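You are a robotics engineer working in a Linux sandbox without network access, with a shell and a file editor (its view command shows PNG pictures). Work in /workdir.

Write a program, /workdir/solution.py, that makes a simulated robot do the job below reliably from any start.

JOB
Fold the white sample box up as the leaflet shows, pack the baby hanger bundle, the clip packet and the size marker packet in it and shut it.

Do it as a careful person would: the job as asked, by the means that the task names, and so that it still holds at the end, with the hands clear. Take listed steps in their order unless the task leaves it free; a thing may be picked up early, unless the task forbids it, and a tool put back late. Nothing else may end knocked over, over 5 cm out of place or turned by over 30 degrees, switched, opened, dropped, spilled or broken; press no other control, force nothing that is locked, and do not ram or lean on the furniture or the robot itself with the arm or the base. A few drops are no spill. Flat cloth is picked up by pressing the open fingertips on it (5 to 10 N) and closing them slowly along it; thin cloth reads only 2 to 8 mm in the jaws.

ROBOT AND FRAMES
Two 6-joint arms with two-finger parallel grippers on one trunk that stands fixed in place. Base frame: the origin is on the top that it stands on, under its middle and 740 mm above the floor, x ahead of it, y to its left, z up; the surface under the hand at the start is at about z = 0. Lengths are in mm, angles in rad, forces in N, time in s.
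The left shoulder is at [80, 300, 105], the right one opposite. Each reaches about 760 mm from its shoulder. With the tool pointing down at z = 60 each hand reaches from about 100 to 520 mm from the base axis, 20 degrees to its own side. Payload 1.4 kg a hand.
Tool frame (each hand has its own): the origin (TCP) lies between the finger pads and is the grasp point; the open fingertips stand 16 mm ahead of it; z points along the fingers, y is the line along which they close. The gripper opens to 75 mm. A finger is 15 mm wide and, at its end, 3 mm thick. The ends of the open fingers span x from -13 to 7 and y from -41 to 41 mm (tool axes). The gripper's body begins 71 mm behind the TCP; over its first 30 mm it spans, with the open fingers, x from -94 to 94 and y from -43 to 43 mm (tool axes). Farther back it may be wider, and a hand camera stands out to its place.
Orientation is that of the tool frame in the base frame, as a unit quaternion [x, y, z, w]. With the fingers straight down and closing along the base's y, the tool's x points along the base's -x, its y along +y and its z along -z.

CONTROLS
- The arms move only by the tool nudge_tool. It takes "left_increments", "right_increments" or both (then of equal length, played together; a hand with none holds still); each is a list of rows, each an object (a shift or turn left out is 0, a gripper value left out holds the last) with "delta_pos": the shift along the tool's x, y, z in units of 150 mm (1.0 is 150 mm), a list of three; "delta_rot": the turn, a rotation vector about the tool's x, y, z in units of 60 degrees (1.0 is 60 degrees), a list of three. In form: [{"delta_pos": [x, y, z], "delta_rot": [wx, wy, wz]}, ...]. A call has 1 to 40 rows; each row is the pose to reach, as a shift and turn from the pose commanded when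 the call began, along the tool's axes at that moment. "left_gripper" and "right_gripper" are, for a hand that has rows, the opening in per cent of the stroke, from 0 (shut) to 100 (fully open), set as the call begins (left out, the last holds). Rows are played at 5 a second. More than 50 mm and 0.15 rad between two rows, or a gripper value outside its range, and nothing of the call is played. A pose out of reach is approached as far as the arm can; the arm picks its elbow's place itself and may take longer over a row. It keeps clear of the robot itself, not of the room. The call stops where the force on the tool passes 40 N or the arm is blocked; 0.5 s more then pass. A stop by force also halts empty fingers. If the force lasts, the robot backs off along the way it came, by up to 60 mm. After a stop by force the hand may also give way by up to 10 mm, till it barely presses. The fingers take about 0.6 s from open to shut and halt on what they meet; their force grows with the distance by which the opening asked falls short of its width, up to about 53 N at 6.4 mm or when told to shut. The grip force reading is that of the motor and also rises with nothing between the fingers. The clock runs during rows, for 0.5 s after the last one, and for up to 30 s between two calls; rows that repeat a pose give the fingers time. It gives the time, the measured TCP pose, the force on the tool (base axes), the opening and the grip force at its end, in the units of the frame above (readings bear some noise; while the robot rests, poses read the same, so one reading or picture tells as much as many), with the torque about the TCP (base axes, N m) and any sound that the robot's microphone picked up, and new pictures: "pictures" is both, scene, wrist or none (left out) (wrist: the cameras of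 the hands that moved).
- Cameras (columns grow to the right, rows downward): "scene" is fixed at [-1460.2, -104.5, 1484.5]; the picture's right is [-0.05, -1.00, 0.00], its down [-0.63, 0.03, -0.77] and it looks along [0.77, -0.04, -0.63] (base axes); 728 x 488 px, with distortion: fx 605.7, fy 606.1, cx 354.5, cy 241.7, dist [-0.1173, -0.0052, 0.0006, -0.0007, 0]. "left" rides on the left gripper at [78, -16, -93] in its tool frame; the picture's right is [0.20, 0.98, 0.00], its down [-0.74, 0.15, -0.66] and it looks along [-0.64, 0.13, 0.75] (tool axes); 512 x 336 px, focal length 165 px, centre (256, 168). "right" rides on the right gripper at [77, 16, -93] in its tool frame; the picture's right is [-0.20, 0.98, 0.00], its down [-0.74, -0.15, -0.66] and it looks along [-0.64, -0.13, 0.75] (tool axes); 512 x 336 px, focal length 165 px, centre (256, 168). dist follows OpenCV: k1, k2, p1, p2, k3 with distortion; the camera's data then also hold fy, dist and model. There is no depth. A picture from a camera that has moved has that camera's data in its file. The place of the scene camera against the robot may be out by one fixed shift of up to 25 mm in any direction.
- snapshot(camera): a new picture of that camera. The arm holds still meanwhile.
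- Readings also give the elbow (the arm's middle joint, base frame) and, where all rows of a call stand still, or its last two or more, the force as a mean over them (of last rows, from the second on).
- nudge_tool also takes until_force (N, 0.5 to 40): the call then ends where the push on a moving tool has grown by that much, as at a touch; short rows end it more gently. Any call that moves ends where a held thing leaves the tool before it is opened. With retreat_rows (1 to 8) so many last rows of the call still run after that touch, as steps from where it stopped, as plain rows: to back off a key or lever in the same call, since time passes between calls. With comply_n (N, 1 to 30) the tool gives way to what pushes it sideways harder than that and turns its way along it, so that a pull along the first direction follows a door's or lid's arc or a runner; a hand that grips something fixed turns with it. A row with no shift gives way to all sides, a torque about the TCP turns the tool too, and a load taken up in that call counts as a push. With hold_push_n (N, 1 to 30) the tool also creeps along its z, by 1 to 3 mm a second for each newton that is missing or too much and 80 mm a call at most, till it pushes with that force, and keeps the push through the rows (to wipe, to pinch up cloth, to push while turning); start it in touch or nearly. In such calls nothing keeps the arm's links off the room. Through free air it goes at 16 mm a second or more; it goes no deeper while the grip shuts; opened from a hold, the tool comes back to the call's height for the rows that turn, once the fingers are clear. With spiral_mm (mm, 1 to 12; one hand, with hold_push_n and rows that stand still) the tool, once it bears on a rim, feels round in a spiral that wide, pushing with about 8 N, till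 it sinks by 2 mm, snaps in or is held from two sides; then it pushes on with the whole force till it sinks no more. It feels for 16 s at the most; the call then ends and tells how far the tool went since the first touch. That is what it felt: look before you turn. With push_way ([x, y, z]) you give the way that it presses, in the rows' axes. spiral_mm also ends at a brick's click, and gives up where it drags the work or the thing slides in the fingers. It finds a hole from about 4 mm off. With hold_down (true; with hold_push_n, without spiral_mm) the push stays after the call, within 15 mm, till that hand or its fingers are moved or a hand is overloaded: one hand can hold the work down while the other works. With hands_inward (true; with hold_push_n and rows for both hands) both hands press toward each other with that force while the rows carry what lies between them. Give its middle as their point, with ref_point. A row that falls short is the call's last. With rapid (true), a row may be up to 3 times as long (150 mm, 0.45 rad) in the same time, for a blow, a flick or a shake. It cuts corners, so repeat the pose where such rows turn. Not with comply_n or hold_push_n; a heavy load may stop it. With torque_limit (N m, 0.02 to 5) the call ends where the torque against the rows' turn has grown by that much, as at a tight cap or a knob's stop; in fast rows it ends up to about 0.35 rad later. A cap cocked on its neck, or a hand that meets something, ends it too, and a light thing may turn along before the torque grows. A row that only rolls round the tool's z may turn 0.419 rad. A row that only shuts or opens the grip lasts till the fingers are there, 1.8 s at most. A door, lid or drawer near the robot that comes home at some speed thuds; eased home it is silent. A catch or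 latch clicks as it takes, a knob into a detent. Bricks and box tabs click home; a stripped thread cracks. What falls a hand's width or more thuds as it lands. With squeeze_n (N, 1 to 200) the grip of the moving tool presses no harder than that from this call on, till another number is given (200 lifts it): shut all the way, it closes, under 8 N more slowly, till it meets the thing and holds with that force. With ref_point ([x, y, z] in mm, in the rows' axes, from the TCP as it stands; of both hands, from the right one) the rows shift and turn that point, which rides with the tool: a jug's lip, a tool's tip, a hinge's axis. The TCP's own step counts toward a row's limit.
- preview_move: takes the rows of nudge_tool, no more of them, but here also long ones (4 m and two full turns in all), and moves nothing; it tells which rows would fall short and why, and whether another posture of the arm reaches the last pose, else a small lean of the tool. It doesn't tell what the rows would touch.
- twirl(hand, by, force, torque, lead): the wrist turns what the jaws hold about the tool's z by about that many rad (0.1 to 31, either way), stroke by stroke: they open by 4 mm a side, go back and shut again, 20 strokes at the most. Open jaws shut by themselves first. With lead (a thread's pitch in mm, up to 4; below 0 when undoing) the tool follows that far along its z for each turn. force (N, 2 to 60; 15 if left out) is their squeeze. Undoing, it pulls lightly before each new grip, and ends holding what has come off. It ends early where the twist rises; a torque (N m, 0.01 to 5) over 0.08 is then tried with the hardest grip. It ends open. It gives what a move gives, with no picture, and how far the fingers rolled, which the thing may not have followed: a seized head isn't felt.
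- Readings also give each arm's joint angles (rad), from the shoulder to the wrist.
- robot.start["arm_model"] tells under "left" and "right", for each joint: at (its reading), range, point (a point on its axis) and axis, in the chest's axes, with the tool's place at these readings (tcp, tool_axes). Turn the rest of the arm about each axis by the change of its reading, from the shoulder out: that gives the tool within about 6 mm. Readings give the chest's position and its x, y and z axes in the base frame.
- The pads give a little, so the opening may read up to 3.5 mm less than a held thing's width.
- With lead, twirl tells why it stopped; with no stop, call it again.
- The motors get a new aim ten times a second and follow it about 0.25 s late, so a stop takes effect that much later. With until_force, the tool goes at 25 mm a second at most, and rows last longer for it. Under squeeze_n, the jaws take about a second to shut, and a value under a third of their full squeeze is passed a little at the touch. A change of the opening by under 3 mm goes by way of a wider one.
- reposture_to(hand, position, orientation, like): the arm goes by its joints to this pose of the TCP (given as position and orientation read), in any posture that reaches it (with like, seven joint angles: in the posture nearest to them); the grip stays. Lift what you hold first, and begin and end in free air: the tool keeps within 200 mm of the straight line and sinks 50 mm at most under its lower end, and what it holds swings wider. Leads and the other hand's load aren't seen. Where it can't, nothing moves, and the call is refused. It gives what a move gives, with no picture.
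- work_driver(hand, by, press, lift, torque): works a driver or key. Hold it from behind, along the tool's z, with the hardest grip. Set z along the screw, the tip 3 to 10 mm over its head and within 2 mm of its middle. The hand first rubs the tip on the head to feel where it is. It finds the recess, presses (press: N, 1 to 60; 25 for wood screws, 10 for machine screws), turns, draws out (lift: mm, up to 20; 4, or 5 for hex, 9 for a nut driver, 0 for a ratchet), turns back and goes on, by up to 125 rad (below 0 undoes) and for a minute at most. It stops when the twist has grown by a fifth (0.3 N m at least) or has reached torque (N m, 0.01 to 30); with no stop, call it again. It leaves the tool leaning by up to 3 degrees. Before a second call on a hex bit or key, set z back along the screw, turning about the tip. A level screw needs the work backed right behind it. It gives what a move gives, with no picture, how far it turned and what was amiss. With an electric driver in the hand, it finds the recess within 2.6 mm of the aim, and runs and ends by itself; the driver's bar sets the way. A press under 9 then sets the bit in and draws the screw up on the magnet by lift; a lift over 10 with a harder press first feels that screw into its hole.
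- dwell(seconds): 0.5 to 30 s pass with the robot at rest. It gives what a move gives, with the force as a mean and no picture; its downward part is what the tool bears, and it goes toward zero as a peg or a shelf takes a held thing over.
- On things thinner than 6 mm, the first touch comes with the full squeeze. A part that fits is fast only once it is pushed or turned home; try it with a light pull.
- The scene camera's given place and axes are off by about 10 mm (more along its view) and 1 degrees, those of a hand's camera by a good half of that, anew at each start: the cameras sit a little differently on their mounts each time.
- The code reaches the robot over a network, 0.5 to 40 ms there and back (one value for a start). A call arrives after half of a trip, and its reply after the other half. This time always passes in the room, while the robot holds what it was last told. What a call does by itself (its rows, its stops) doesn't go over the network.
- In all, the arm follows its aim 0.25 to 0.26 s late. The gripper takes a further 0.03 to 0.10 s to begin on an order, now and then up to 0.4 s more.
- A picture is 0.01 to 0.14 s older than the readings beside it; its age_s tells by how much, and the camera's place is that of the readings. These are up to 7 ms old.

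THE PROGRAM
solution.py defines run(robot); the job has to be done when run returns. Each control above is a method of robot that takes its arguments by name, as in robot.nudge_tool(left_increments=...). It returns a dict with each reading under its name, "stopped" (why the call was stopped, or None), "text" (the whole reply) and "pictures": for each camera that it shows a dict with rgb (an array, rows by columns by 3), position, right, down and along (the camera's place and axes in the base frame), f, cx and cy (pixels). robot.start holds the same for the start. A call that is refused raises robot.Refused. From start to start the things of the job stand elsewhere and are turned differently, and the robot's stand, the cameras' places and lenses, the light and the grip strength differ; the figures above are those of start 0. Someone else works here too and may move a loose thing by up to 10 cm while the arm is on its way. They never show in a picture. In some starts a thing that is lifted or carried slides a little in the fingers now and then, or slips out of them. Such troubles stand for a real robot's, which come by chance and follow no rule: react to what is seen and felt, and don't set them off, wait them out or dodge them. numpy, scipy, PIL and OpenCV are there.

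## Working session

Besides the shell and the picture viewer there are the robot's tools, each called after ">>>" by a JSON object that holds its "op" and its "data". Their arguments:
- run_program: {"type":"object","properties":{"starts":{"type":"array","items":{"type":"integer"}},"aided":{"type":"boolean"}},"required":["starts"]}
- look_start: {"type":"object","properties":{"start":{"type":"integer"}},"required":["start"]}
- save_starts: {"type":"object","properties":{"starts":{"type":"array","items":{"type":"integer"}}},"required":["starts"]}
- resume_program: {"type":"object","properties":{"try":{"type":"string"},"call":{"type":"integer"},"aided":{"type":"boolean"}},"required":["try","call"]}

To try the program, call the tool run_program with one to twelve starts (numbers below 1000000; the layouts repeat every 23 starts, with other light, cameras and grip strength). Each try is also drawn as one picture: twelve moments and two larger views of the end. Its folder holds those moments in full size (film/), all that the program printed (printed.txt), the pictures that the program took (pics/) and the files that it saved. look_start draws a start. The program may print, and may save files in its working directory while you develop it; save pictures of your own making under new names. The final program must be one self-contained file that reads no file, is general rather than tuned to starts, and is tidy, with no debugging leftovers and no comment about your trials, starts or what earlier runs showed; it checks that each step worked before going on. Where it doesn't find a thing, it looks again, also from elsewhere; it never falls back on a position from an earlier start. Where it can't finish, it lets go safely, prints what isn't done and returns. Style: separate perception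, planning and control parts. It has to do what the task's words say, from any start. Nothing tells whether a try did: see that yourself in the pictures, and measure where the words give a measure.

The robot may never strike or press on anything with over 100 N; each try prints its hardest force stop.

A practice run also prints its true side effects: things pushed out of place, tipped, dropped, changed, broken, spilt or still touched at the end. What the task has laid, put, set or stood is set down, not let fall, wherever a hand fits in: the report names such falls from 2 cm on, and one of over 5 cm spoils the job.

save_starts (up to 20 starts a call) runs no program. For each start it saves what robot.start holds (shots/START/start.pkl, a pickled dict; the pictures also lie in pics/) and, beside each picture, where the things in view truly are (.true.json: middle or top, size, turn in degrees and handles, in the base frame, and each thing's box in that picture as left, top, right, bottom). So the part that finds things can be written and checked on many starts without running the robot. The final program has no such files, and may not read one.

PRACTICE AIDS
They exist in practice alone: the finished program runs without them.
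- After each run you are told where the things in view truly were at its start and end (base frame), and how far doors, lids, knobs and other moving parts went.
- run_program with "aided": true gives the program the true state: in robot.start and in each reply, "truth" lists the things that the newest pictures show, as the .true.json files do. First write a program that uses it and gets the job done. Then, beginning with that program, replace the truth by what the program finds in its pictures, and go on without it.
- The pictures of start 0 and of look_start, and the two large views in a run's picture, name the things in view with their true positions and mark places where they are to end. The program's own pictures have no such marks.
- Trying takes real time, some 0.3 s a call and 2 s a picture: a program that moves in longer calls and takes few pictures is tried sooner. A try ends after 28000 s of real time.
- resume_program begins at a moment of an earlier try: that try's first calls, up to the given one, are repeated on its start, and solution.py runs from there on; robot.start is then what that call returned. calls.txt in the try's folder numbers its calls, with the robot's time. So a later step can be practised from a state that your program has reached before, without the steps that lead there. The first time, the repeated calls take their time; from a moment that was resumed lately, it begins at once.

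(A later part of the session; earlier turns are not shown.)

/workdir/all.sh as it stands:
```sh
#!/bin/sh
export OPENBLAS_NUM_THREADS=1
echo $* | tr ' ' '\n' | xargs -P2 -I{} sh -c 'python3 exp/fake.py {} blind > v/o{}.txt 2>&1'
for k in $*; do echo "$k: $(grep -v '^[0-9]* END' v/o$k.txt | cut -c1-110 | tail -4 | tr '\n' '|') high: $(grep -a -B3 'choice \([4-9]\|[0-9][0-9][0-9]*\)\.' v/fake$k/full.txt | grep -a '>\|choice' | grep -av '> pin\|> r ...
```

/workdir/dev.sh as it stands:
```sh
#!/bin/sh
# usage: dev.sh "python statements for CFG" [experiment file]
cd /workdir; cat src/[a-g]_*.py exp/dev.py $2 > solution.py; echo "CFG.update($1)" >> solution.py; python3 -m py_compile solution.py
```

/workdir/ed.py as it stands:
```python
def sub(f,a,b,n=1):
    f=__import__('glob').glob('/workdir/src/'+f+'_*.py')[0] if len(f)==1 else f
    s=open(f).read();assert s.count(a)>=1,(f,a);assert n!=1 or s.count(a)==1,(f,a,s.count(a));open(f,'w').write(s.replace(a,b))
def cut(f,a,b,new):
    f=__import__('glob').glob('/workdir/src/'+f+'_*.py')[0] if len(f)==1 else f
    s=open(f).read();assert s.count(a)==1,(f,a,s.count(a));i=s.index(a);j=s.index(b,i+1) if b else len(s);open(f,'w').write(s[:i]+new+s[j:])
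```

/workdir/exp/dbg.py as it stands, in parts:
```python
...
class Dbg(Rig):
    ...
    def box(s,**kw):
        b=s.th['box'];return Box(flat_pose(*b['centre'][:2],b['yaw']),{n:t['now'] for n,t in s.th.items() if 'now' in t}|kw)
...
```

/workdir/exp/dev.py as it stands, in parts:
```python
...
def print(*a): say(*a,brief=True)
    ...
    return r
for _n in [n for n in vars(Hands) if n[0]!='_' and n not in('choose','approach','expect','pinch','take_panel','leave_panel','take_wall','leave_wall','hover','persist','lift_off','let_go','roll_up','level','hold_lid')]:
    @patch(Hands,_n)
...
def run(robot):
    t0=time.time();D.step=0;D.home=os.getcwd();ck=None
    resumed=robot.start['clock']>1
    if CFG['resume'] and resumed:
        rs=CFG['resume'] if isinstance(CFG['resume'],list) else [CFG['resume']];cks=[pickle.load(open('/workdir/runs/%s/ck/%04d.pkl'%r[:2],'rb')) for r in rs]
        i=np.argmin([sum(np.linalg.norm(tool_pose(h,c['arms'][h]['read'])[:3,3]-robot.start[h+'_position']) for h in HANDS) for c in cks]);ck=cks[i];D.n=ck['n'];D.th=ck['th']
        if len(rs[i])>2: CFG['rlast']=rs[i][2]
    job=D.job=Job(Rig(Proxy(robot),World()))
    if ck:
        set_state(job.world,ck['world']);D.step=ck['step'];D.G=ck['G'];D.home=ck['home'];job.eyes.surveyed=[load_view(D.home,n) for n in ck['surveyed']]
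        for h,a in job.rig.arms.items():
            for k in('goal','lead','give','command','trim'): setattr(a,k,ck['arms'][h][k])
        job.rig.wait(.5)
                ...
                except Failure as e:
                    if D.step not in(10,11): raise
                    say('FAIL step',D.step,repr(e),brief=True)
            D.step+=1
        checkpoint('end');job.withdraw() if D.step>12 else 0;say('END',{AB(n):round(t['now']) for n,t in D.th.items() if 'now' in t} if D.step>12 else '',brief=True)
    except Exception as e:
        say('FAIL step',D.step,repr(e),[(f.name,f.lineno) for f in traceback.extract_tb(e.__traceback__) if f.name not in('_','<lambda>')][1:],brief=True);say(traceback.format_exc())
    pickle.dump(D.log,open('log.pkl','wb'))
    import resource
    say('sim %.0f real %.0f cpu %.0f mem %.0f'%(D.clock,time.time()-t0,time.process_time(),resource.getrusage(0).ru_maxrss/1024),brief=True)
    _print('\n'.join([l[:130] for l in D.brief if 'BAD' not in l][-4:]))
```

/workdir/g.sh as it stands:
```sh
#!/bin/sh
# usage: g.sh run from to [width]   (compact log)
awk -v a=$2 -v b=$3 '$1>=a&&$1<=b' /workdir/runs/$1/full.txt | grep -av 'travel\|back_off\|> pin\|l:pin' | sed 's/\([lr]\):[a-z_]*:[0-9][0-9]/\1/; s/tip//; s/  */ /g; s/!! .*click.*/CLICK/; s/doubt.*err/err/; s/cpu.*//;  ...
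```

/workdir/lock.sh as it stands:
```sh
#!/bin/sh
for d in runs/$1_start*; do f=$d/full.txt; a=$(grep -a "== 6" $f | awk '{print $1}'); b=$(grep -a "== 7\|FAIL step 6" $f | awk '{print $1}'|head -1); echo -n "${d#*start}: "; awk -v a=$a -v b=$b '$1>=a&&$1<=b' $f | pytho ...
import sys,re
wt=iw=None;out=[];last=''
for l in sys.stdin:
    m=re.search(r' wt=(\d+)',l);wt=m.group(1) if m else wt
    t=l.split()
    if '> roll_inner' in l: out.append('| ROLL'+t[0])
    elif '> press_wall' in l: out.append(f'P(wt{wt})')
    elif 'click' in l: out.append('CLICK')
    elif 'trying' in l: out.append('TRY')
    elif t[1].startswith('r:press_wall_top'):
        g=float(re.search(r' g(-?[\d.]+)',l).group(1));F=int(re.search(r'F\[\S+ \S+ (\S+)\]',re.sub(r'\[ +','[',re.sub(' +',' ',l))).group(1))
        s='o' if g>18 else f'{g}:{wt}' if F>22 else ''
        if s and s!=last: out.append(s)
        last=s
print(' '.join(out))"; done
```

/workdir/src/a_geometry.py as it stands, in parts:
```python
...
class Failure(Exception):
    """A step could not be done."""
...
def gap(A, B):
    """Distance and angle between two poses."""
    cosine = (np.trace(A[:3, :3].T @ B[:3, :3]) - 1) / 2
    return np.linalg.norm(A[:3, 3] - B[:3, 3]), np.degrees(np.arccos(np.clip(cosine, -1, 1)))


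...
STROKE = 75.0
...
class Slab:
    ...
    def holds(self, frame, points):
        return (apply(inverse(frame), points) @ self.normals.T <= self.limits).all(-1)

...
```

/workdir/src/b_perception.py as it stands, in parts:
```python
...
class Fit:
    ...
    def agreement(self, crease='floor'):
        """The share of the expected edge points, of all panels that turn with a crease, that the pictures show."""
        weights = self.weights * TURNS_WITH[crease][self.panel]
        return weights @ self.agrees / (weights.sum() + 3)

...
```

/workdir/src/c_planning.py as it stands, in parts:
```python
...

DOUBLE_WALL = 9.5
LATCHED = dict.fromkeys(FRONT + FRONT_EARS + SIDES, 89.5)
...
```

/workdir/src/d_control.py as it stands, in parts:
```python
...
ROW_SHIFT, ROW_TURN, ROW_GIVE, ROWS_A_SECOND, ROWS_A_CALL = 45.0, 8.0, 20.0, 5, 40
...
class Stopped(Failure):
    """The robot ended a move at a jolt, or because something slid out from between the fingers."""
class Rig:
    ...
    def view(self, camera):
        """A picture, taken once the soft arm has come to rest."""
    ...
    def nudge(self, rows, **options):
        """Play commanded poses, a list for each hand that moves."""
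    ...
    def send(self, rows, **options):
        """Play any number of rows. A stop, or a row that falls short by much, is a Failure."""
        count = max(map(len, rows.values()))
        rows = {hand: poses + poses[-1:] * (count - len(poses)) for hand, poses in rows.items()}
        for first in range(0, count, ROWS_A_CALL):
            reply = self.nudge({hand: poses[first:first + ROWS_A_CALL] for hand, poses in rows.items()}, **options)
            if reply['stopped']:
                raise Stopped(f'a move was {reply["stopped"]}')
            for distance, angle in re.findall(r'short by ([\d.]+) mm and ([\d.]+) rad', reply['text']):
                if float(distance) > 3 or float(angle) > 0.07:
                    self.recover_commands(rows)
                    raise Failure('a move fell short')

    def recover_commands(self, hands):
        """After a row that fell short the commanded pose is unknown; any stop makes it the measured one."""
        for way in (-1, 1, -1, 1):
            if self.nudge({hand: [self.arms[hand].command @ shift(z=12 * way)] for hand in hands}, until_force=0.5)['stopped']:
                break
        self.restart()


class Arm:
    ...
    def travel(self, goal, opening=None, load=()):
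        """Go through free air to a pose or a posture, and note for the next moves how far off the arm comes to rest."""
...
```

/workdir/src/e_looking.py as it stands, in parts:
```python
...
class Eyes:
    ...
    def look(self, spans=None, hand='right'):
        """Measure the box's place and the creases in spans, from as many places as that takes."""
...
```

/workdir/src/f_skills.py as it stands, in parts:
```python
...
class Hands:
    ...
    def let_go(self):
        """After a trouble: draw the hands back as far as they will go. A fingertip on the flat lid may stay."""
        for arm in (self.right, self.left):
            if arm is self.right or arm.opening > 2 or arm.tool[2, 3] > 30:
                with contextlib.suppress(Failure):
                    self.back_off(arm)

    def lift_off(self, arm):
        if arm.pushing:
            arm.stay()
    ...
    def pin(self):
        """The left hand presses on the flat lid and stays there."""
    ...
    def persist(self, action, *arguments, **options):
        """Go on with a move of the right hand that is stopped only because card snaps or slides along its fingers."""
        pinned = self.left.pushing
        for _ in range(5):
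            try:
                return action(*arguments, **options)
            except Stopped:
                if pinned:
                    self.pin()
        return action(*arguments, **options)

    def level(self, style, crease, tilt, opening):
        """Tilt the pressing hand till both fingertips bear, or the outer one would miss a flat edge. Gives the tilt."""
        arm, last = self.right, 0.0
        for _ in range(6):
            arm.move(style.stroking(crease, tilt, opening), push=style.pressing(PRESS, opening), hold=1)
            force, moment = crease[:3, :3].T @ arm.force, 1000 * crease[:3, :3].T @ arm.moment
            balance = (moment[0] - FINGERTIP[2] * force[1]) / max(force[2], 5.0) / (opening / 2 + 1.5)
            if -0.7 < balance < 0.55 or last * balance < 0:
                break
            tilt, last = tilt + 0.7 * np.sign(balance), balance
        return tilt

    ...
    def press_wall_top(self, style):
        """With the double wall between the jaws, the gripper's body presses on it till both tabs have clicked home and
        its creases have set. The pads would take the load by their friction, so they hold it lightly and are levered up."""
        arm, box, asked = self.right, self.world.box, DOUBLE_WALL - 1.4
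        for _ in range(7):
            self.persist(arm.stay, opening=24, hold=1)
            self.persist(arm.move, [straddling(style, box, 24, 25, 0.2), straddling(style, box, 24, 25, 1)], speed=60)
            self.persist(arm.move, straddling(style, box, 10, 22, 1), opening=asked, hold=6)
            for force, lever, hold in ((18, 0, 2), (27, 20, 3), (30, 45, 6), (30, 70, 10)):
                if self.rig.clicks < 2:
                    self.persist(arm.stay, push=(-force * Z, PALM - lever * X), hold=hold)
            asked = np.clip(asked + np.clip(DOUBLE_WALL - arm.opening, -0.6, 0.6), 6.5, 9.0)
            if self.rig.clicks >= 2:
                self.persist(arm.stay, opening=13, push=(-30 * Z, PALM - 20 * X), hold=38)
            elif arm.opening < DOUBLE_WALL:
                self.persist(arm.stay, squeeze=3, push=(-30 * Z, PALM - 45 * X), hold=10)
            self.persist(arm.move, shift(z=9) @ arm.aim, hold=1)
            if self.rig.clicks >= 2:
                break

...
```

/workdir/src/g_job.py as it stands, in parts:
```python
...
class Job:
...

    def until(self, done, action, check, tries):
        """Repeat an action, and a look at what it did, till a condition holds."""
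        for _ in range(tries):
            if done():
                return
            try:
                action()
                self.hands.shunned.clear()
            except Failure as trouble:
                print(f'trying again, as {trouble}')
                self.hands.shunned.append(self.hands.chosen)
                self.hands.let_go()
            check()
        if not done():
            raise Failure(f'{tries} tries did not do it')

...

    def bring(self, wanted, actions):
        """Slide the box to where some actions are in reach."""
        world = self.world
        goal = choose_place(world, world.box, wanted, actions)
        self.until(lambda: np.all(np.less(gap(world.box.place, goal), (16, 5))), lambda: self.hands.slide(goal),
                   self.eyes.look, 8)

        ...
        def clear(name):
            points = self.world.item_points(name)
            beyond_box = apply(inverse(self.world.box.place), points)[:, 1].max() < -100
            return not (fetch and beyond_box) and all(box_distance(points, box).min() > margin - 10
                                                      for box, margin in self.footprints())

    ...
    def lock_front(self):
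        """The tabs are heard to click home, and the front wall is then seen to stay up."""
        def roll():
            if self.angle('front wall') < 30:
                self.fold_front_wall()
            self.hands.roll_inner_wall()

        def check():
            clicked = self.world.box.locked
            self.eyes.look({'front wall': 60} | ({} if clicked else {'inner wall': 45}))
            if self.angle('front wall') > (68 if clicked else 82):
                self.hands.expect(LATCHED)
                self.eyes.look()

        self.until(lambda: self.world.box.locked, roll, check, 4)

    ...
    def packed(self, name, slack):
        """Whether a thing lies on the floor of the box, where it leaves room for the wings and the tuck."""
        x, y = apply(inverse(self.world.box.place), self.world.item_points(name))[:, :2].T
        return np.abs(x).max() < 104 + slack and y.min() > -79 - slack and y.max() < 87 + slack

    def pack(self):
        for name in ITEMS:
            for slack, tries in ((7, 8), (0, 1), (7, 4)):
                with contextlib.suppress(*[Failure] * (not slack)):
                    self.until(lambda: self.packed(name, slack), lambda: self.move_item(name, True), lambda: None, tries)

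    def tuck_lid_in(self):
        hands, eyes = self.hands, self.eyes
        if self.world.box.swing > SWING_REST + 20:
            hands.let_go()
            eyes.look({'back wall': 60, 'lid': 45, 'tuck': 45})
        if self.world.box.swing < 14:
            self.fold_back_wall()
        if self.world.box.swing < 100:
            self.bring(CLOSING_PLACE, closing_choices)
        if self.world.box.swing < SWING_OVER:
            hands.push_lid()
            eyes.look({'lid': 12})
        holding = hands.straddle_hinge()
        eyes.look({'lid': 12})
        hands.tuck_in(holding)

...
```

```bash
cd /workdir && cat > v/e.py <<'E'
import sys;sys.path.insert(0,'/workdir')
from ed import *
cut('f','        pinned = self.left.pushing\n','    def level(','''        pinned = self.left.pushing
        for _ in range(9):
            with contextlib.suppress(Stopped):
                if pinned and not self.left.pushing:
                    self.pin()
                return action(*arguments, **options)
        raise Stopped('the right hand is stopped again and again')

''')
sub('c','DOUBLE_WALL = 9.5','DOUBLE_WALL = 9.8')
sub('f','DOUBLE_WALL - 1.4','DOUBLE_WALL - 0.8')
sub('f','-0.6, 0.6), 6.5, 9.0)','-0.6, 0.6), 7.5, DOUBLE_WALL)')
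sub('g','self.until(lambda: self.world.box.locked, roll, check, 4)','self.until(lambda: self.world.box.locked, roll, check, 6)')
sub('/workdir/exp/dev.py',"'hover','persist'","'pin_for','hover','persist'")
E
python3 v/e.py; ./dev.sh "last=12"; (./all.sh 5 8 > v/all_bg.txt 2>&1 &); cat src/e_looking.py; for s in 1 2 3 4 5 8 11 14 16 19 20 12; do f=runs/070_start$s/full.txt; b=$(grep -a "== 10\|FAIL step" $f | awk '{print $1}'|head -1); awk -v b=$b '$1<=b' $f | grep -a "BAD\|trying" | grep -av "held thing\|cannot reach" | cut -c1-120 | sed "s/^/$s: /" | head -6; done
```

```text
# ======================================================================================
# Looking: from where, and what follows from it
# ======================================================================================

PAN_BEARINGS = {'right': (-75, -35, 5, 45), 'left': (-70, -30, 10)}
PAN_RANGE = {'right': (-100, 70), 'left': (-70, 100)}
CALIBRATION_VIEWS = {'right': (10, (130, 330)), 'left': (6, (200, 520))}


class Eyes:
    """Takes pictures from chosen places and keeps the world up to date."""

    def __init__(self, rig):
        self.rig, self.world, self.arms = rig, rig.world, rig.arms
        self.surveyed = []

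    def pan(self, hand, spread=0):
        """Views all round from near the arm's base, starting with the nearest."""
        arm, views = self.arms[hand], []
        bearings = np.clip(np.array(PAN_BEARINGS[hand]) + spread, *PAN_RANGE[hand])
        for bearing in bearings[::1 if np.degrees(arm.joints[0]) < bearings.mean() else -1]:
            arm.travel(pan_posture(hand, bearing), STROKE)
            views.append(self.rig.view(hand))
        return views

    def survey(self):
        """Find the blank and the leaflet, and learn from the blank's outline how far each arm's readings are off."""
        world, views = self.world, []
        for spread in (0, -18, 12):
            views += self.pan('right', spread)
            fit = find_blank(views, world.errors, work_place(480, -80, 0))
            if fit.agreement() > (0.75 if len(views) < 12 else 0.5):
                break
        else:
            raise Failure('the flat box is not to be seen')
        world.box, world.errors = fit.box, fit.errors
        self.surveyed = views + self.pan('left') + [self.rig.view('scene')]
        world.leaflet = find_leaflet(self.surveyed, world.errors, world.box, work_place(470, 285, -43), 140)
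        for hand in ('right', 'left'):
            self.calibrate(hand)
            self.arms[hand].travel(rest_posture(hand))
        world.leaflet = find_leaflet(self.surveyed, world.errors, world.box, world.leaflet, 0)

    def calibrate(self, hand):
        """Look at the flat box from the postures that tell most about a hand's errors; the right hand places the box."""
        world, arm, (count, distances) = self.world, self.arms[hand], CALIBRATION_VIEWS[hand]
        views = [view for view in self.surveyed if view.hand == hand]

        def unknowns():
            return Unknowns(world.box, world.errors, (), 30.0 if hand == 'right' else 0.3, views)

        def fitted(reaches):
            fit = Fit(unknowns(), views, world.leaflet, reaches)
            world.box, world.errors = fit.box, fit.errors
            return fit

        postures = view_postures(world, views[0], apply(world.box.place, (0, 60, 0)), arm.joints, distances, 90)
        gains = view_gains(world, views[0], unknowns(), postures)
        measures, taken = tip_measures(views[0], postures, world.box), []
        for _ in range(2):
            information, chosen = fitted((18, 10, 4)).information, []
            for _ in range(count // 2):
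                chosen.append(best_view(information, gains, measures, view_costs(postures, arm.joints, taken, 0.03)))
                information = information + gains[chosen[-1]]
                taken.append(postures[chosen[-1]])
            while chosen:
                arm.travel(postures[chosen.pop(travel_cost(postures[chosen], arm.joints).argmin())], STROKE)
                views.append(self.rig.view(hand))
                self.surveyed.append(views[-1])
        if fitted((12, 6, 3, 2, 2)).agreement() < 0.5:
            raise Failure(f'the pictures of the {hand} hand do not agree on where the box is')

    def read(self, views, spans):
        """Fit the box to some views; where they do not show it as expected, search round that place."""
        world = self.world
        sights = [card_sight(view, world.errors, placed_shape(world.leaflet, LEAFLET)) for view in views]
        fit = read_box(sights, world.errors, world.box, world.leaflet, spans)
        for box in (world.box, world.box.folded(dict.fromkeys(spans, 0.0)))[:1 + bool(spans)]:
            if fit.agreement() < 0.62:
                place = search_place(sights, box.shape(), box.place, *((130, 35, 14) if len(views) < 4 else (240, 60, 18)), 3)[0]
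                fit = max(fit, read_box(sights, world.errors, world.box.moved(place), world.leaflet, spans), key=Fit.agreement)
        return fit

    def camera(self, hand):
        """A view of a hand's camera with the jaws open, from which others can be imagined."""
        return next(view for view in self.surveyed if view.hand == hand)

    def look(self, spans=None, hand='right'):
        """Measure the box's place and the creases in spans, from as many places as that takes."""
        world, arm, camera, spans = self.world, self.arms[hand], self.camera(hand), spans or {}
        wanted = {'x': 1.0, 'y': 1.0, 'yaw': 0.4} | dict.fromkeys(spans, 2.5)
        views, taken, earlier = [self.rig.view(hand)], [arm.joints], []
        for more in range(3, -1, -1):
            refits = [Fit(Unknowns(each.box, world.errors, each.creases), views, world.leaflet, (6, 4, 2)) for each in earlier]
            fit = max([self.read(views, spans)] + refits, key=lambda each: each.agreement() - 0.02 * (each in refits))
            earlier = [fit]
            sure = all(fit.doubt[name] < most for name, most in wanted.items())
            agreed = fit.agreement() > 0.6 and all(fit.agreement(name) > 0.42 for name in spans)
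            surprise = max([abs(fit.box.angles[name] - world.box.angles[name]) for name in spans], default=-1)
            if not more or (sure and agreed and len(views) > (surprise >= 0) + (surprise > 20)):
                break
            box = fit.box if fit.agreement() > 0.4 else world.box
            unknowns = Unknowns(box, world.errors, fit.creases)
            focus = np.mean([box.crease(name)[:3, 3] for name in spans] + [box.place[:3, 3]], 0)
            postures = view_postures(world, camera, focus, arm.joints, (140, 300), 24 + more)
            measures = np.diag([1 / wanted.get(name, 1e3) for name in unknowns.names])
            information = fit.information if agreed else unknowns.prior
            taken.append(postures[best_view(information, view_gains(world, camera, unknowns, postures), measures,
                                            view_costs(postures, arm.joints, taken, 0.5))])
            arm.travel(taken[-1], STROKE)
            views.append(self.rig.view(hand))
        if fit.agreement() < 0.4:
            raise Failure('the box is not to be seen')
        world.box = fit.box

    def glance(self, hand):
        """Make sure, just before touching the box, that it still lies where it was seen."""
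        world = self.world
        fit = Fit(Unknowns(world.box, world.errors, loose_creases(world.box), 6.0), [self.rig.view(hand)], world.leaflet, (14, 8, 4, 2))
        distance, angle = gap(fit.box.place, world.box.place)
        if fit.weights.sum() > 40 and (fit.agreement() < 0.35 or distance > 7 or angle > 3):
            raise Failure('the box is not where it was')

    def spot(self, name, views, hidden_by=()):
        """Note where some views show a thing. Tells whether any does."""
        sights = [item_sight(view, self.world.errors, name, hidden_by) for view in views]
        spots = [(size * (1 if sight.view.hand else 0.3), index, place)
                 for index, sight in enumerate(sights) for size, place in item_spots(sight, name)]
        for _, index, guess in sorted(spots, key=lambda spot: -spot[0])[:4]:
            place = find_item(sights[index], name, guess, 30)
            if place is not None:
                self.world.items[name] = place
                return True
        return False

    def search(self, name):
        """Look all round for a thing."""
        self.world.items.pop(name, None)
        for spread in (0, 20, -20):
            for hand in HANDS:
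                if self.spot(name, self.pan(hand, spread)):
                    return
            if self.spot(name, [self.rig.view('scene')]):
                return
        raise Failure(f'the {name} is not to be seen')

    def check(self, hand, name):
        """Measure a thing's place from just above where it was seen."""
        world, view = self.world, self.rig.view(hand)
        sight = item_sight(view, world.errors, name, placed_shape(world.box.place, world.box.shape()[1:]))
        place = find_item(sight, name, world.items[name], 25)
        if place is not None:
            world.items[name] = place
        elif not self.spot(name, [view]):
            self.search(name)

    def inspect(self, hand, name):
        """Measure a thing's place from as near and as steep as a hand's camera gets."""
        arm = self.arms[hand]
        arm.travel(steep_view(self.world, self.camera(hand), self.world.items[name][:3, 3], arm.joints), STROKE)
        self.check(hand, name)
1: 504 trying again, as a move fell short
4: 514 trying again, as the box is not where it was
4: 521 BAD look err(-0.7 1.2 0.7) wt86+3 iw93-4 rbe-23+89
4: 536 BAD look err(1.3 2.2 0.9) wt82+7 iw97-8 rbe-23+80
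4: 552 BAD look err(-0.4 0.7 0.2) wt82+8 iw97-8 rbe-23+80
4: 592 BAD look err(1.4 -0.9 0.9) wt82+8 iw97-8 rbe-23+80
4: 622 BAD look err(1.1 1.8 0.1) wt82+8 iw97-8 lbe85+7 rbe-23+95
5: 197 BAD look err(0.9 -1.0 0.7) lfe-12+16 rs64+5 rfe0-3
8: 303 BAD look err(0.7 0.9 0.8) lbe-13+26
8: 318 BAD look err(0.1 1.6 0.2) lbe-13+26
8: 594 trying again, as a move fell short
8: 610 trying again, as a move fell short
8: 626 trying again, as a move fell short
8: 643 trying again, as a move fell short
14: 389 trying again, as a move was stopped in row 2 (left hand): the force on the tool passed its limit at 40 N (the readin
14: 579 trying again, as a move fell short
16: 212 BAD look err(-0.7 -1.7 -0.6) lfe-12+12
19: 182 BAD look err(-0.9 -0.5 0.6) rfe0+12
19: 197 BAD look err(-0.8 1.5 -0.3) lfe-13+12
19: 212 BAD look err(-0.3 -0.1 0.2) rbe-14+13
19: 225 BAD look err(-1.8 -0.3 0.2) rbe-14+13
12: 231 BAD look err(-0.6 -2.3 -0.2) rfe-14+14 rbe-15+14
```

```bash
cd /workdir && ./g.sh 070_start4 495 556 135 | grep -av "> rest\|> lift"; grep -a "^38[4-9] \|^57[789] " runs/070_start14/full.txt | cut -c1-150
```

```text
495 > bend_ear right back ear
495 choice 1.2 EarWay(76, 0, askew=12, end=150.0)
499 r42 [121 136 31] e[-1 1 1]0d F[0 0 3] g51.8 
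500 r43 [112 136 29] e[2 2 -1]1d F[5 -1 0] g1.7 (547 -37 51) t1 rbe=-1
501 r86 [113 135 29] e[2 2 -1]1d F[4 0 0] g1.7 (547 -39 51) t1
502 !! right hand out of reach, approached as far as the arm can: row 4 (row 4: the arm would meet the other arm; short by 3.0 mm and 0
502 r45 [103 136 30] e[22 105 0]141d F[9 -1 1] g1.7 (548 -35 51) bw=-1 rs=91 rbe=9
504 r49 [147 120 29] e[105 30 -1]135d F[-5 2 -2] g1.7 (547 -35 51) t=1 rs=90 rbe=-53
505 r50 [143 121 29] e[101 32 -1]137d F[-5 3 -2] g20.1 rbe=-41
506 r51 [145 119 70] e[103 29 -4]137d F[-2 1 -3] g20.1 rbe=-23
508 read [508] agree 0.75/197 err(-0.5 0.8 1.0) wt86+3 iw93-4 rbe-23+107 
509 !! right hand out of reach, approached as far as the arm can: row 1 (row 1: joint 6 at its end (1 is at the shoulder); short by 7.0
510 choice 0.2 ((85, 310), 15)
511 > bend_ear left back ear
511 choice 2.2 EarWay(105, 1, askew=0, end=110)
514 trying again, as the box is not where it was
518 read [518] agree 0.78/93 err(-0.9 1.5 0.6) wt86+3 iw93-4 rbe-23+89 
521 read [518, 521] agree 0.67/254 err(-0.7 1.2 0.7) wt86+3 iw93-4 rbe-23+89 
521 BAD look err(-0.7 1.2 0.7) wt86+3 iw93-4 rbe-23+89
521 > bend_ear left back ear
521 choice 2.4 EarWay(105, 1, askew=0, end=95)
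525 r42 [-123 136 28] e[0 3 -1]1d F[0 -1 2] g39.9 
526 r43 [-123 134 27] e[0 1 -3]1d F[-1 1 2] g2.1 lbe=-12
527 r86 [-123 134 27] e[0 1 -3]1d F[-1 0 2] g2.1 
528 r45 [-65 88 27] e[-2 7 -3]5d F[2 -2 2] g2.3 (547 -40 50) wt=84 iw=96 bw=-0 lbe=92
529 r49 [-75 121 30] e[-1 6 0]1d F[0 7 2] g2.3 (546 -41 50) t1 wt=82 iw=97 bw=-2 lbe=49
530 r50 [-75 123 28] e[-1 7 -2]2d F[0 4 0] g20.1 (547 -40 50) bw=-0 lbe=46
531 r51 [-76 114 73] e[-1 -1 -2]1d F[0 1 -2] g20.1 
533 read [533] agree 0.92/85 err(1.5 2.6 1.0) wt82+7 iw97-8 lbe46+10 rbe-23+89 
536 read [533, 536] agree 0.85/227 err(1.3 2.2 0.9) wt82+7 iw97-8 rbe-23+80 
536 BAD look err(1.3 2.2 0.9) wt82+7 iw97-8 rbe-23+80
536 > bend_ear left back ear
536 choice 0.1 EarWay(76, 0, askew=0, end=150.0)
540 r42 [-88 112 28] e[1 1 -2]1d F[1 0 3] g40.2 
541 r43 [-89 113 28] e[2 0 -2]1d F[2 2 3] g2.0 (548 -37 51)
542 r86 [-89 113 28] e[2 -1 -2]1d F[1 2 4] g2.0 
543 r45 [-97 61 29] e[1 -2 -2]1d F[1 3 0] g2.0 (547 -37 51) t1 lbe=151
545 r49 [-78 92 28] e[3 -1 -2]1d F[3 -3 2] g2.0 (547 -37 51) lbe=85
546 r50 [-79 92 27] e[2 -2 -3]1d F[1 -4 1] g20.1 
547 r51 [-79 90 73] e[3 -3 -1]1d F[0 0 -2] g20.1 
549 read [549] agree 0.79/192 err(0.4 1.5 0.4) wt82+8 iw97-8 lbe85-22 rbe-23+80 
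552 read [549, 552] agree 0.82/311 err(-0.4 0.7 0.2) wt82+8 iw97-8 rbe-23+80 
552 BAD look err(-0.4 0.7 0.2) wt82+8 iw97-8 rbe-23+80
553 l08 [86 309 5] e[0 -2 2]1d F[0 -1 5] g0.2 
554 l10 [86 308 30] e[0 -3 -8]1d F[-1 0 -3] g0.2 
555 == 8 fold the wings t1022
555 > drag right size marker packet
384    read [381, 384] agree 0.77/180 doubt x0.6 y0.8 w0.1 lfe1.3 err(0.5 -1.2 -0.1) iw52+3 cpu0.4
384  > pin
384  > bend_ear left front ear
384    choice 0.6 EarWay(lean=76, flip=0, askew=24, end=150.0)
385   r:travel:2058 tip[-76 -114 74] e[-1 0 1]0d F[0 7 -2] g64.0 
388   r:bend_ear:2442 tip[-74 -112 32] e[-1 2 1]1d F[-1 -1 2] g64.0 
389   r:bend_ear:2443 tip[-69 -97 28] e[0 0 0]0d F[0 4 -1] g2.0 (502 -91 46) lfe=81
389 trying again, as a move was stopped in row 2 (left hand): the force on the tool passed its limit at 40 N (the readings are from after the stop); t
389  > back_off right
577   !! right hand out of reach, approached as far as the arm can: row 6 (row 6: the arm would meet the other arm; short by 8.0 mm and 0.14 rad)
578   !! right hand out of reach, approached as far as the arm can: row 1 (row 1: the arm would meet the other arm; short by 13.0 mm and 0.0 rad)
579   r:bend_ear:2445 tip[80 126 25] e[0 0 0]0d F[1 1 -1] g2.0 (544 -31 46) t1 t=1 rbe=37
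579 trying again, as a move fell short
579  > back_off right
```

```bash
cd /workdir && grep -ah "short by" runs/07*/full.txt runs/068*/full.txt | sed 's/.*(row [0-9]*: //; s/(1 is at the shoulder)//' | awk -F'short by' '{split($2,a," "); if (a[1]<=3 && a[4]<=0.07) print $1}' | sort | uniq -c; cat > v/e.py <<'E'
import sys;sys.path.insert(0,'/workdir')
from ed import *
cut('d','        """Play any number of rows.','    def recover_commands','''        """Play any number of rows. A stop is a Failure, and so is a row that falls short, as it ends the call."""
        count = max(map(len, rows.values()))
        rows = {hand: poses + poses[-1:] * (count - len(poses)) for hand, poses in rows.items()}
        for first in range(0, count, ROWS_A_CALL):
            reply = self.nudge({hand: poses[first:first + ROWS_A_CALL] for hand, poses in rows.items()}, **options)
            if reply['stopped']:
                raise Stopped(f'a move was {reply["stopped"]}')
            for row, distance, angle in re.findall(r'row (\\d+):[^;]*; short by ([\\d.]+) mm and ([\\d.]+) rad', reply['text']):
                left = np.max([gap(poses[first + int(row) - 1], poses[-1]) for poses in rows.values()], 0)
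                if float(distance) + left[0] > 3 or np.degrees(float(angle)) + left[1] > 4:
                    self.recover_commands(rows)
                    raise Failure('a move fell short')

''')
sub('e','''            arm.travel(taken[-1], STROKE)
            views.append(self.rig.view(hand))
        if fit''','''            with contextlib.suppress(Failure):
                arm.travel(taken[-1], STROKE)
            views.append(self.rig.view(hand))
            spans = {name: min(110, span * (1.5 if fit.agreement(name) < 0.42 else 1)) for name, span in spans.items()}
        if fit''')
cut('g','    def until(self','    def bring(','''    def attempt(self, action):
        """Do an action. After a trouble the hands let go, and another way is preferred. Tells whether it went through."""
        try:
            action()
        except Failure as trouble:
            print(f'trying again, as {trouble}')
            self.hands.shunned.append(self.hands.chosen)
            self.hands.let_go()
            return False
        return True

    def repeat(self, done, action, check, tries):
        """Repeat an action, and a look at what it did, till a condition holds. Tells whether it came to that."""
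        for _ in range(tries):
            if done():
                break
            if self.attempt(action):
                self.hands.shunned.clear()
            if not self.attempt(check):
                check()
        return done()

    def until(self, done, action, check, tries):
        if not self.repeat(done, action, check, tries):
            raise Failure(f'{tries} tries did not do it')

    def fold(self, name, wanted, action, tries, watch=(), slack=0):
        """Repeat an action till a crease is seen to be folded by an angle; after two tries a little less will do."""
        def check():
            self.eyes.look(dict.fromkeys(watch, 20) | {name: 60})

        self.repeat(lambda: self.angle(name) >= wanted, action, check, 2)
        self.until(lambda: self.angle(name) >= wanted - slack, action, check, tries - 2)

''')
cut('g','            for slack, tries in ((7, 8)','    def tuck_lid_in','''            move = functools.partial(self.move_item, name, packing=True)
            self.until(lambda: self.packed(name, 7), move, lambda: None, 8)
            self.repeat(lambda: self.packed(name, 0), move, lambda: None, 1)
            self.until(lambda: self.packed(name, 7), move, lambda: None, 4)

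''')
E
python3 v/e.py; cat v/all_bg.txt; ./dev.sh "last=12"; grep -ah "short by" runs/07*/full.txt | sed 's/.*arm can: //' | sed 's/[0-9.]\+/N/g' | sort | uniq -c; sed -n "$(grep -n '^def read_box' src/b_perception.py | cut -d: -f1),+32p" src/b_perception.py
```

```text
      2 the arm would meet the other arm; 
      3 row N (row N: joint N at its end (N is at the shoulder); short by N mm and N rad)
      1 row N (row N: joint N, N at its end (N is at the shoulder); short by N mm and N rad)
     30 row N (row N: the arm would meet the other arm; short by N mm and N rad)
      1 row N (row N: the arm would meet the robot's body; short by N mm and N rad)
def read_box(sights, errors, box, leaflet, spans):
    """Fit the box's place and its creases; spans tells for some creases how far off they may be."""
    views, loose = [sight.view for sight in sights], loose_creases(box)
    fit, spans = Fit(Unknowns(box, errors, spans), views, leaflet, (14, 8, 4)), dict(spans)
    scanned = list(spans)
    for reaches in ((8, 4, 3, 2), (5, 3, 2)):
        rough = fit.box
        for name in filter(scanned.__contains__, CREASES):
            rough = rough.folded({name: scan_crease(sights, rough, leaflet, name, box.angles[name], spans.setdefault(name, 0))})
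        creases = [name for name in CREASES if name in loose or name in spans]
        fit = Fit(Unknowns(rough, errors, creases, usual_place=box.place), views, leaflet, reaches)
        moved = gap(fit.box.place, rough.place)[0] > 3
        scanned = [name for name in CREASES if name in spans and moved
                   or name in creases + ['front wall'] * (not box.locked) and fit.missed(name) > 4 and fit.agreement(name) < 0.4]
        if not scanned or fit.agreement() < 0.25:
            break
    return fit


def find_blank(views, errors, guess):
    """Search widely for the flat box, in all turns, and fit it with the errors of the hand that saw it. Its sides and
    ears look the same after a half turn, so that is always tried too."""
    def fitted(place):
        return Fit(Unknowns(Box(place), errors, hand_views=views), views, None, (20, 14, 9, 5))

    sights, shape, fits = [card_sight(view, errors) for view in views], Box(np.eye(4)).shape(), []
    found = [search_place(sights, shape, guess @ turn(Z, yaw), 280, 12, 30, 12) for yaw in range(0, 360, 30)]
    for place, _ in sorted(found, key=lambda each: -each[1]):
        near = max((fitted(place @ shift(y=along)) for along in (-60, 0, 60)), key=Fit.agreement)
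        fits += [near, fitted(near.box.place @ turn(Z, 180))]
        best = max(fits, key=Fit.agreement)
        if best.agreement() > 0.82:
            break
```

```bash
cd /workdir && cat > v/e.py <<'E'
import sys;sys.path.insert(0,'/workdir')
from ed import *
cut('d','            for row, distance, angle in re','    def recover_commands','''            if 'short by' in reply['text']:
                self.recover_commands(rows)
                raise Failure('a move fell short')

''')
sub('a','import re\n','')
E
python3 v/e.py; grep -n "\bre\." src/*.py exp/dev.py exp/fake.py | cut -c1-100; head -3 exp/dev.py | cut -c1-150; pkill -f fake.py; ./dev.sh "last=12"; time ./all.sh 5 8; grep -a "==\|trying\|FAIL" v/fake5/full.txt | tail -8 | cut -c1-120
```

```text
# ---------------- development wrapper ----------------
5: 533 sim 980 real 50 cpu 49 mem 118| high: 
8: 533 sim 979 real 47 cpu 47 mem 123| high: 
162 == 5 fold the front wall up t293
188 == 6 roll the inner wall over t336
211 == 7 fold the back ears in t377
252 == 8 fold the wings t470
355 == 9 fold the tuck t649
394 == 10 fold the back wall up t708
421 == 11 pack the things t760
470 == 12 shut the lid t881
real	0m50.047s
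user	1m35.618s
sys	0m0.217s
```

```bash
cd /workdir; mkdir -p bak && cp -r src bak/src71
```

```text
(no output)
```

>>> {"op": "run_program", "data": {"starts": [23,29,30,32,33,35,36,38,40,41,44,45], "aided": true}}

```text
start 23: the program ran to its end; ended at 1767 s after 1015 calls; force stops 0; side effects: samples lid is still touched; samples flap is still touched; picture: runs/071_start23/film.png
truly, at the start (base frame, mm): white sample box middle [243.0, -441.0, 2.0], turned 54.0 degrees; baby hanger bundle middle [149.0, 102.0, 8.0], turned 105.0 degrees; white sample box inside top [242.0, -440.0, 3.0], turned 54.0 degrees; clip packet middle [509.0, 78.0, 9.0], turned -92.0 degrees; size marker packet middle [502.0, -578.0, 9.0], turned -163.0 degrees; white sample box left front ear middle [257.0, -624.0, 2.0], turned to -0.0 degrees (shut 90.0, open 0.0); white sample box left side middle [161.0, -556.0, 2.0], turned to 0.0 degrees (shut 90.0, open 0.0); white sample box left back ear middle [66.0, -487.0, 2.0], turned to 0.0 degrees (shut 90.0, open 0.0); white sample box front wall middle [341.0, -512.0, 2.0], turned to -0.0 degrees (shut 90.0, open 0.0); white sample box wall top middle [368.0, -531.0, 2.0], turned to -0.0 degrees (shut 90.0, open 0.0); white sample box inner wall middle [394.0, -549.0, 2.0], turned to -0.0 degrees (shut 90.0, open 0.0); white sample box back wall middle [145.0, -371.0, 2.0], turned to -0.0 degrees (shut 90.0, open 0.0); white sample box left lid wing middle [-27.0, -407.0, 2.0], turned to 0.0 degrees (shut 90.0, open 0.0); white sample box right front ear middle [421.0, -396.0, 2.0], turned to -0.0 degrees (shut 90.0, open 0.0); white sample box right side middle [325.0, -327.0, 2.0], turned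 to 0.0 degrees (shut 90.0, open 0.0); white sample box lid middle [51.0, -304.0, 2.0], turned to 0.0 degrees (shut 90.0, open 0.0)
truly, at the end (base frame, mm): white sample box middle [366.0, -353.0, 2.0], turned 24.0 degrees; baby hanger bundle middle [356.0, -338.0, 11.0], turned 24.0 degrees; white sample box inside top [366.0, -351.0, 3.0], turned 24.0 degrees; clip packet middle [426.0, -351.0, 12.0], turned 113.0 degrees; size marker packet middle [320.0, -398.0, 12.0], turned 114.0 degrees; white sample box lid flap middle [363.0, -345.0, 199.0], turned to 68.5 degrees (shut 90.0, open 0.0); white sample box lid middle [336.0, -283.0, 128.0], turned to 58.2 degrees (shut 90.0, open 0.0); white sample box right lid wing middle [443.0, -260.0, 120.0], turned to 89.0 degrees (shut 90.0, open 0.0); white sample box wall top middle [402.0, -434.0, 60.0], turned to 77.5 degrees (shut 90.0, open 0.0); white sample box front wall middle [403.0, -437.0, 31.0], turned to 89.6 degrees (shut 90.0, open 0.0); white sample box inner wall middle [400.0, -430.0, 32.0], turned to 101.7 degrees (shut 90.0, open 0.0); white sample box left lid wing middle [246.0, -346.0, 120.0], turned to 87.2 degrees (shut 90.0, open 0.0); white sample box right back ear middle [408.0, -241.0, 31.0], turned to 95.3 degrees (shut 90.0, open 0.0); white sample box back wall middle [324.0, -256.0, 27.0], turned to 61.7 degrees (shut 90.0, open 0.0); white sample box right side middle [469.0, -308.0, 31.0], turned to 88.7 degrees (shut 90.0, open 0.0); leaflet middle [540.0, -198.0, 133.0], turned -47.0 degrees
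truly, parts that move: white sample box left front ear turns from 90 (shut) to 0 (open) degrees: -0 at the start, -27.8 to 151.4 on the way, 89.6 at the end; white sample box left side turns from 90 (shut) to 0 (open) degrees: 0 at the start, 0 to 148 on the way, 88.7 at the end; white sample box left back ear turns from 90 (shut) to 0 (open) degrees: 0 at the start, -27.8 to 150.5 on the way, 87.7 at the end; white sample box front wall turns from 90 (shut) to 0 (open) degrees: -0 at the start, -0.2 to 90.5 on the way, 89.6 at the end; white sample box wall top turns from 90 (shut) to 0 (open) degrees: -0 at the start, -0.5 to 83.9 on the way, 77.5 at the end; white sample box inner wall turns from 90 (shut) to 0 (open) degrees: -0 at the start, -0.1 to 132.4 on the way, 101.7 at the end; white sample box back wall turns from 90 (shut) to 0 (open) degrees: -0 at the start, -3 to 90.4 on the way, 61.7 at the end; white sample box left lid wing turns from 90 (shut) to 0 (open) degrees: 0 at the start, 0 to 157 on the way, 87.2 at the end
1005   !! right hand out of reach, approached as far as the arm can: row 1 (row 1: joint 4 at its end (1 is at the shoulder); shor
1005 trying again, as the right hand does not get to where it is sent
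1015 FAIL step 12 Failure('4 tries did not do it') [('shut', 2960), ('until', 2799)]
1015 sim 1767 real 3050 cpu 162 mem 265

start 29: the program ran to its end; ended at 2059 s after 1131 calls; force stops 1, the hardest at 40 N; side effects: none; picture: runs/071_start29/film.png
truly, at the start (base frame, mm): white sample box middle [251.0, -350.0, 2.0], turned -144.0 degrees; baby hanger bundle middle [182.0, 35.0, 8.0], turned 66.0 degrees; white sample box inside top [252.0, -351.0, 3.0], turned -144.0 degrees; clip packet middle [315.0, 169.0, 9.0], turned -73.0 degrees; size marker packet middle [654.0, -411.0, 9.0], turned 5.0 degrees; white sample box left side middle [364.0, -266.0, 2.0], turned to 0.0 degrees (shut 90.0, open 0.0); white sample box left back ear middle [434.0, -361.0, 2.0], turned to 0.0 degrees (shut 90.0, open 0.0); white sample box left front ear middle [295.0, -172.0, 2.0], turned to -0.0 degrees (shut 90.0, open 0.0); leaflet middle [481.0, -101.0, 133.0], turned -44.0 degrees; white sample box back wall middle [323.0, -447.0, 2.0], turned to -0.0 degrees (shut 90.0, open 0.0); white sample box left lid wing middle [498.0, -466.0, 2.0], turned to 0.0 degrees (shut 90.0, open 0.0); white sample box front wall middle [180.0, -252.0, 2.0], turned to -0.0 degrees (shut 90.0, open 0.0); white sample box lid middle [391.0, -540.0, 2.0], turned to 0.0 degrees (shut 90.0, open 0.0); white sample box wall top middle [160.0, -226.0, 2.0], turned to -0.0 degrees (shut 90.0, open 0.0); white sample box inner wall middle [141.0, -201.0, 2.0], turned to -0.0 degrees (shut 90.0, open 0.0); white sample box right side middle [138.0, -433.0, 2.0], turned to 0.0 degrees (shut 90.0, open 0.0)
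truly, at the end (base frame, mm): white sample box middle [318.0, -245.0, 2.0], turned -24.0 degrees; baby hanger bundle middle [320.0, -243.0, 11.0], turned -26.0 degrees; white sample box inside top [319.0, -243.0, 3.0], turned -24.0 degrees; clip packet middle [359.0, -304.0, 12.0], turned 67.0 degrees; size marker packet middle [259.0, -251.0, 12.0], turned -114.0 degrees; white sample box left lid wing middle [263.0, -95.0, 132.0], turned to 78.5 degrees (shut 90.0, open 0.0); white sample box left side middle [216.0, -198.0, 31.0], turned to 88.5 degrees (shut 90.0, open 0.0); white sample box left back ear middle [279.0, -129.0, 31.0], turned to 88.7 degrees (shut 90.0, open 0.0); white sample box wall top middle [282.0, -325.0, 60.0], turned to 75.7 degrees (shut 90.0, open 0.0); white sample box lid middle [374.0, -121.0, 128.0], turned to 45.2 degrees (shut 90.0, open 0.0); white sample box front wall middle [281.0, -328.0, 31.0], turned to 89.7 degrees (shut 90.0, open 0.0); white sample box inner wall middle [283.0, -322.0, 33.0], turned to 103.4 degrees (shut 90.0, open 0.0); white sample box lid flap middle [366.0, -139.0, 225.0], turned to 66.7 degrees (shut 90.0, open 0.0); white sample box back wall middle [365.0, -142.0, 22.0], turned to 43.5 degrees (shut 90.0, open 0.0); white sample box right back ear middle [430.0, -197.0, 31.0], turned to 88.5 degrees (shut 90.0, open 0.0); white sample box right lid wing middle [462.0, -185.0, 132.0], turned to 92.1 degrees (shut 90.0, open 0.0)
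truly, parts that move: white sample box left side turns from 90 (shut) to 0 (open) degrees: 0 at the start, 0 to 148.7 on the way, 88.5 at the end; white sample box left back ear turns from 90 (shut) to 0 (open) degrees: 0 at the start, -30.8 to 151.8 on the way, 88.7 at the end; white sample box left front ear turns from 90 (shut) to 0 (open) degrees: -0 at the start, -30.4 to 151.3 on the way, 89.9 at the end; white sample box back wall turns from 90 (shut) to 0 (open) degrees: -0 at the start, -4.4 to 90.4 on the way, 43.5 at the end; white sample box left lid wing turns from 90 (shut) to 0 (open) degrees: 0 at the start, 0 to 163.8 on the way, 78.5 at the end; white sample box front wall turns from 90 (shut) to 0 (open) degrees: -0 at the start, -0.3 to 90.5 on the way, 89.7 at the end; white sample box lid turns from 90 (shut) to 0 (open) degrees: 0 at the start, -1.4 to 80.3 on the way, 45.2 at the end; white sample box wall top turns from 90 (shut) to 0 (open) degrees: -0 at the start, -0.6 to 80.3 on the way, 75.7 at the end
1122   !! left hand out of reach, approached as far as the arm can: row 2 (row 2: the arm would meet the other arm; short by 5.0 m
1123 trying again, as a move fell short
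1131 FAIL step 12 Failure('4 tries did not do it') [('shut', 2960), ('until', 2799)]
1131 sim 2059 real 3901 cpu 278 mem 269

start 30: the program ran to its end; ended at 1861 s after 1020 calls; force stops 0; side effects: samples lid is still touched; samples left dust is still touched; picture: runs/071_start30/film.png
truly, at the start (base frame, mm): white sample box middle [316.0, -428.0, 2.0], turned 57.0 degrees; baby hanger bundle middle [148.0, 103.0, 8.0], turned -14.0 degrees; white sample box inside top [315.0, -427.0, 3.0], turned 57.0 degrees; clip packet middle [451.0, 177.0, 9.0], turned -97.0 degrees; size marker packet middle [534.0, -635.0, 9.0], turned 42.0 degrees; white sample box left back ear middle [141.0, -481.0, 2.0], turned to 0.0 degrees (shut 90.0, open 0.0); white sample box left side middle [239.0, -546.0, 2.0], turned to 0.0 degrees (shut 90.0, open 0.0); white sample box back wall middle [215.0, -362.0, 2.0], turned to -0.0 degrees (shut 90.0, open 0.0); white sample box left lid wing middle [44.0, -406.0, 2.0], turned to 0.0 degrees (shut 90.0, open 0.0); white sample box left front ear middle [338.0, -610.0, 2.0], turned to -0.0 degrees (shut 90.0, open 0.0); white sample box lid middle [118.0, -299.0, 2.0], turned to 0.0 degrees (shut 90.0, open 0.0); white sample box front wall middle [417.0, -494.0, 2.0], turned to -0.0 degrees (shut 90.0, open 0.0); white sample box wall top middle [444.0, -512.0, 2.0], turned to -0.0 degrees (shut 90.0, open 0.0); white sample box right back ear middle [294.0, -246.0, 2.0], turned to 0.0 degrees (shut 90.0, open 0.0); white sample box inner wall middle [471.0, -529.0, 2.0], turned to -0.0 degrees (shut 90.0, open 0.0); white sample box right side middle [393.0, -310.0, 2.0], turned to 0.0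 degrees (shut 90.0, open 0.0)
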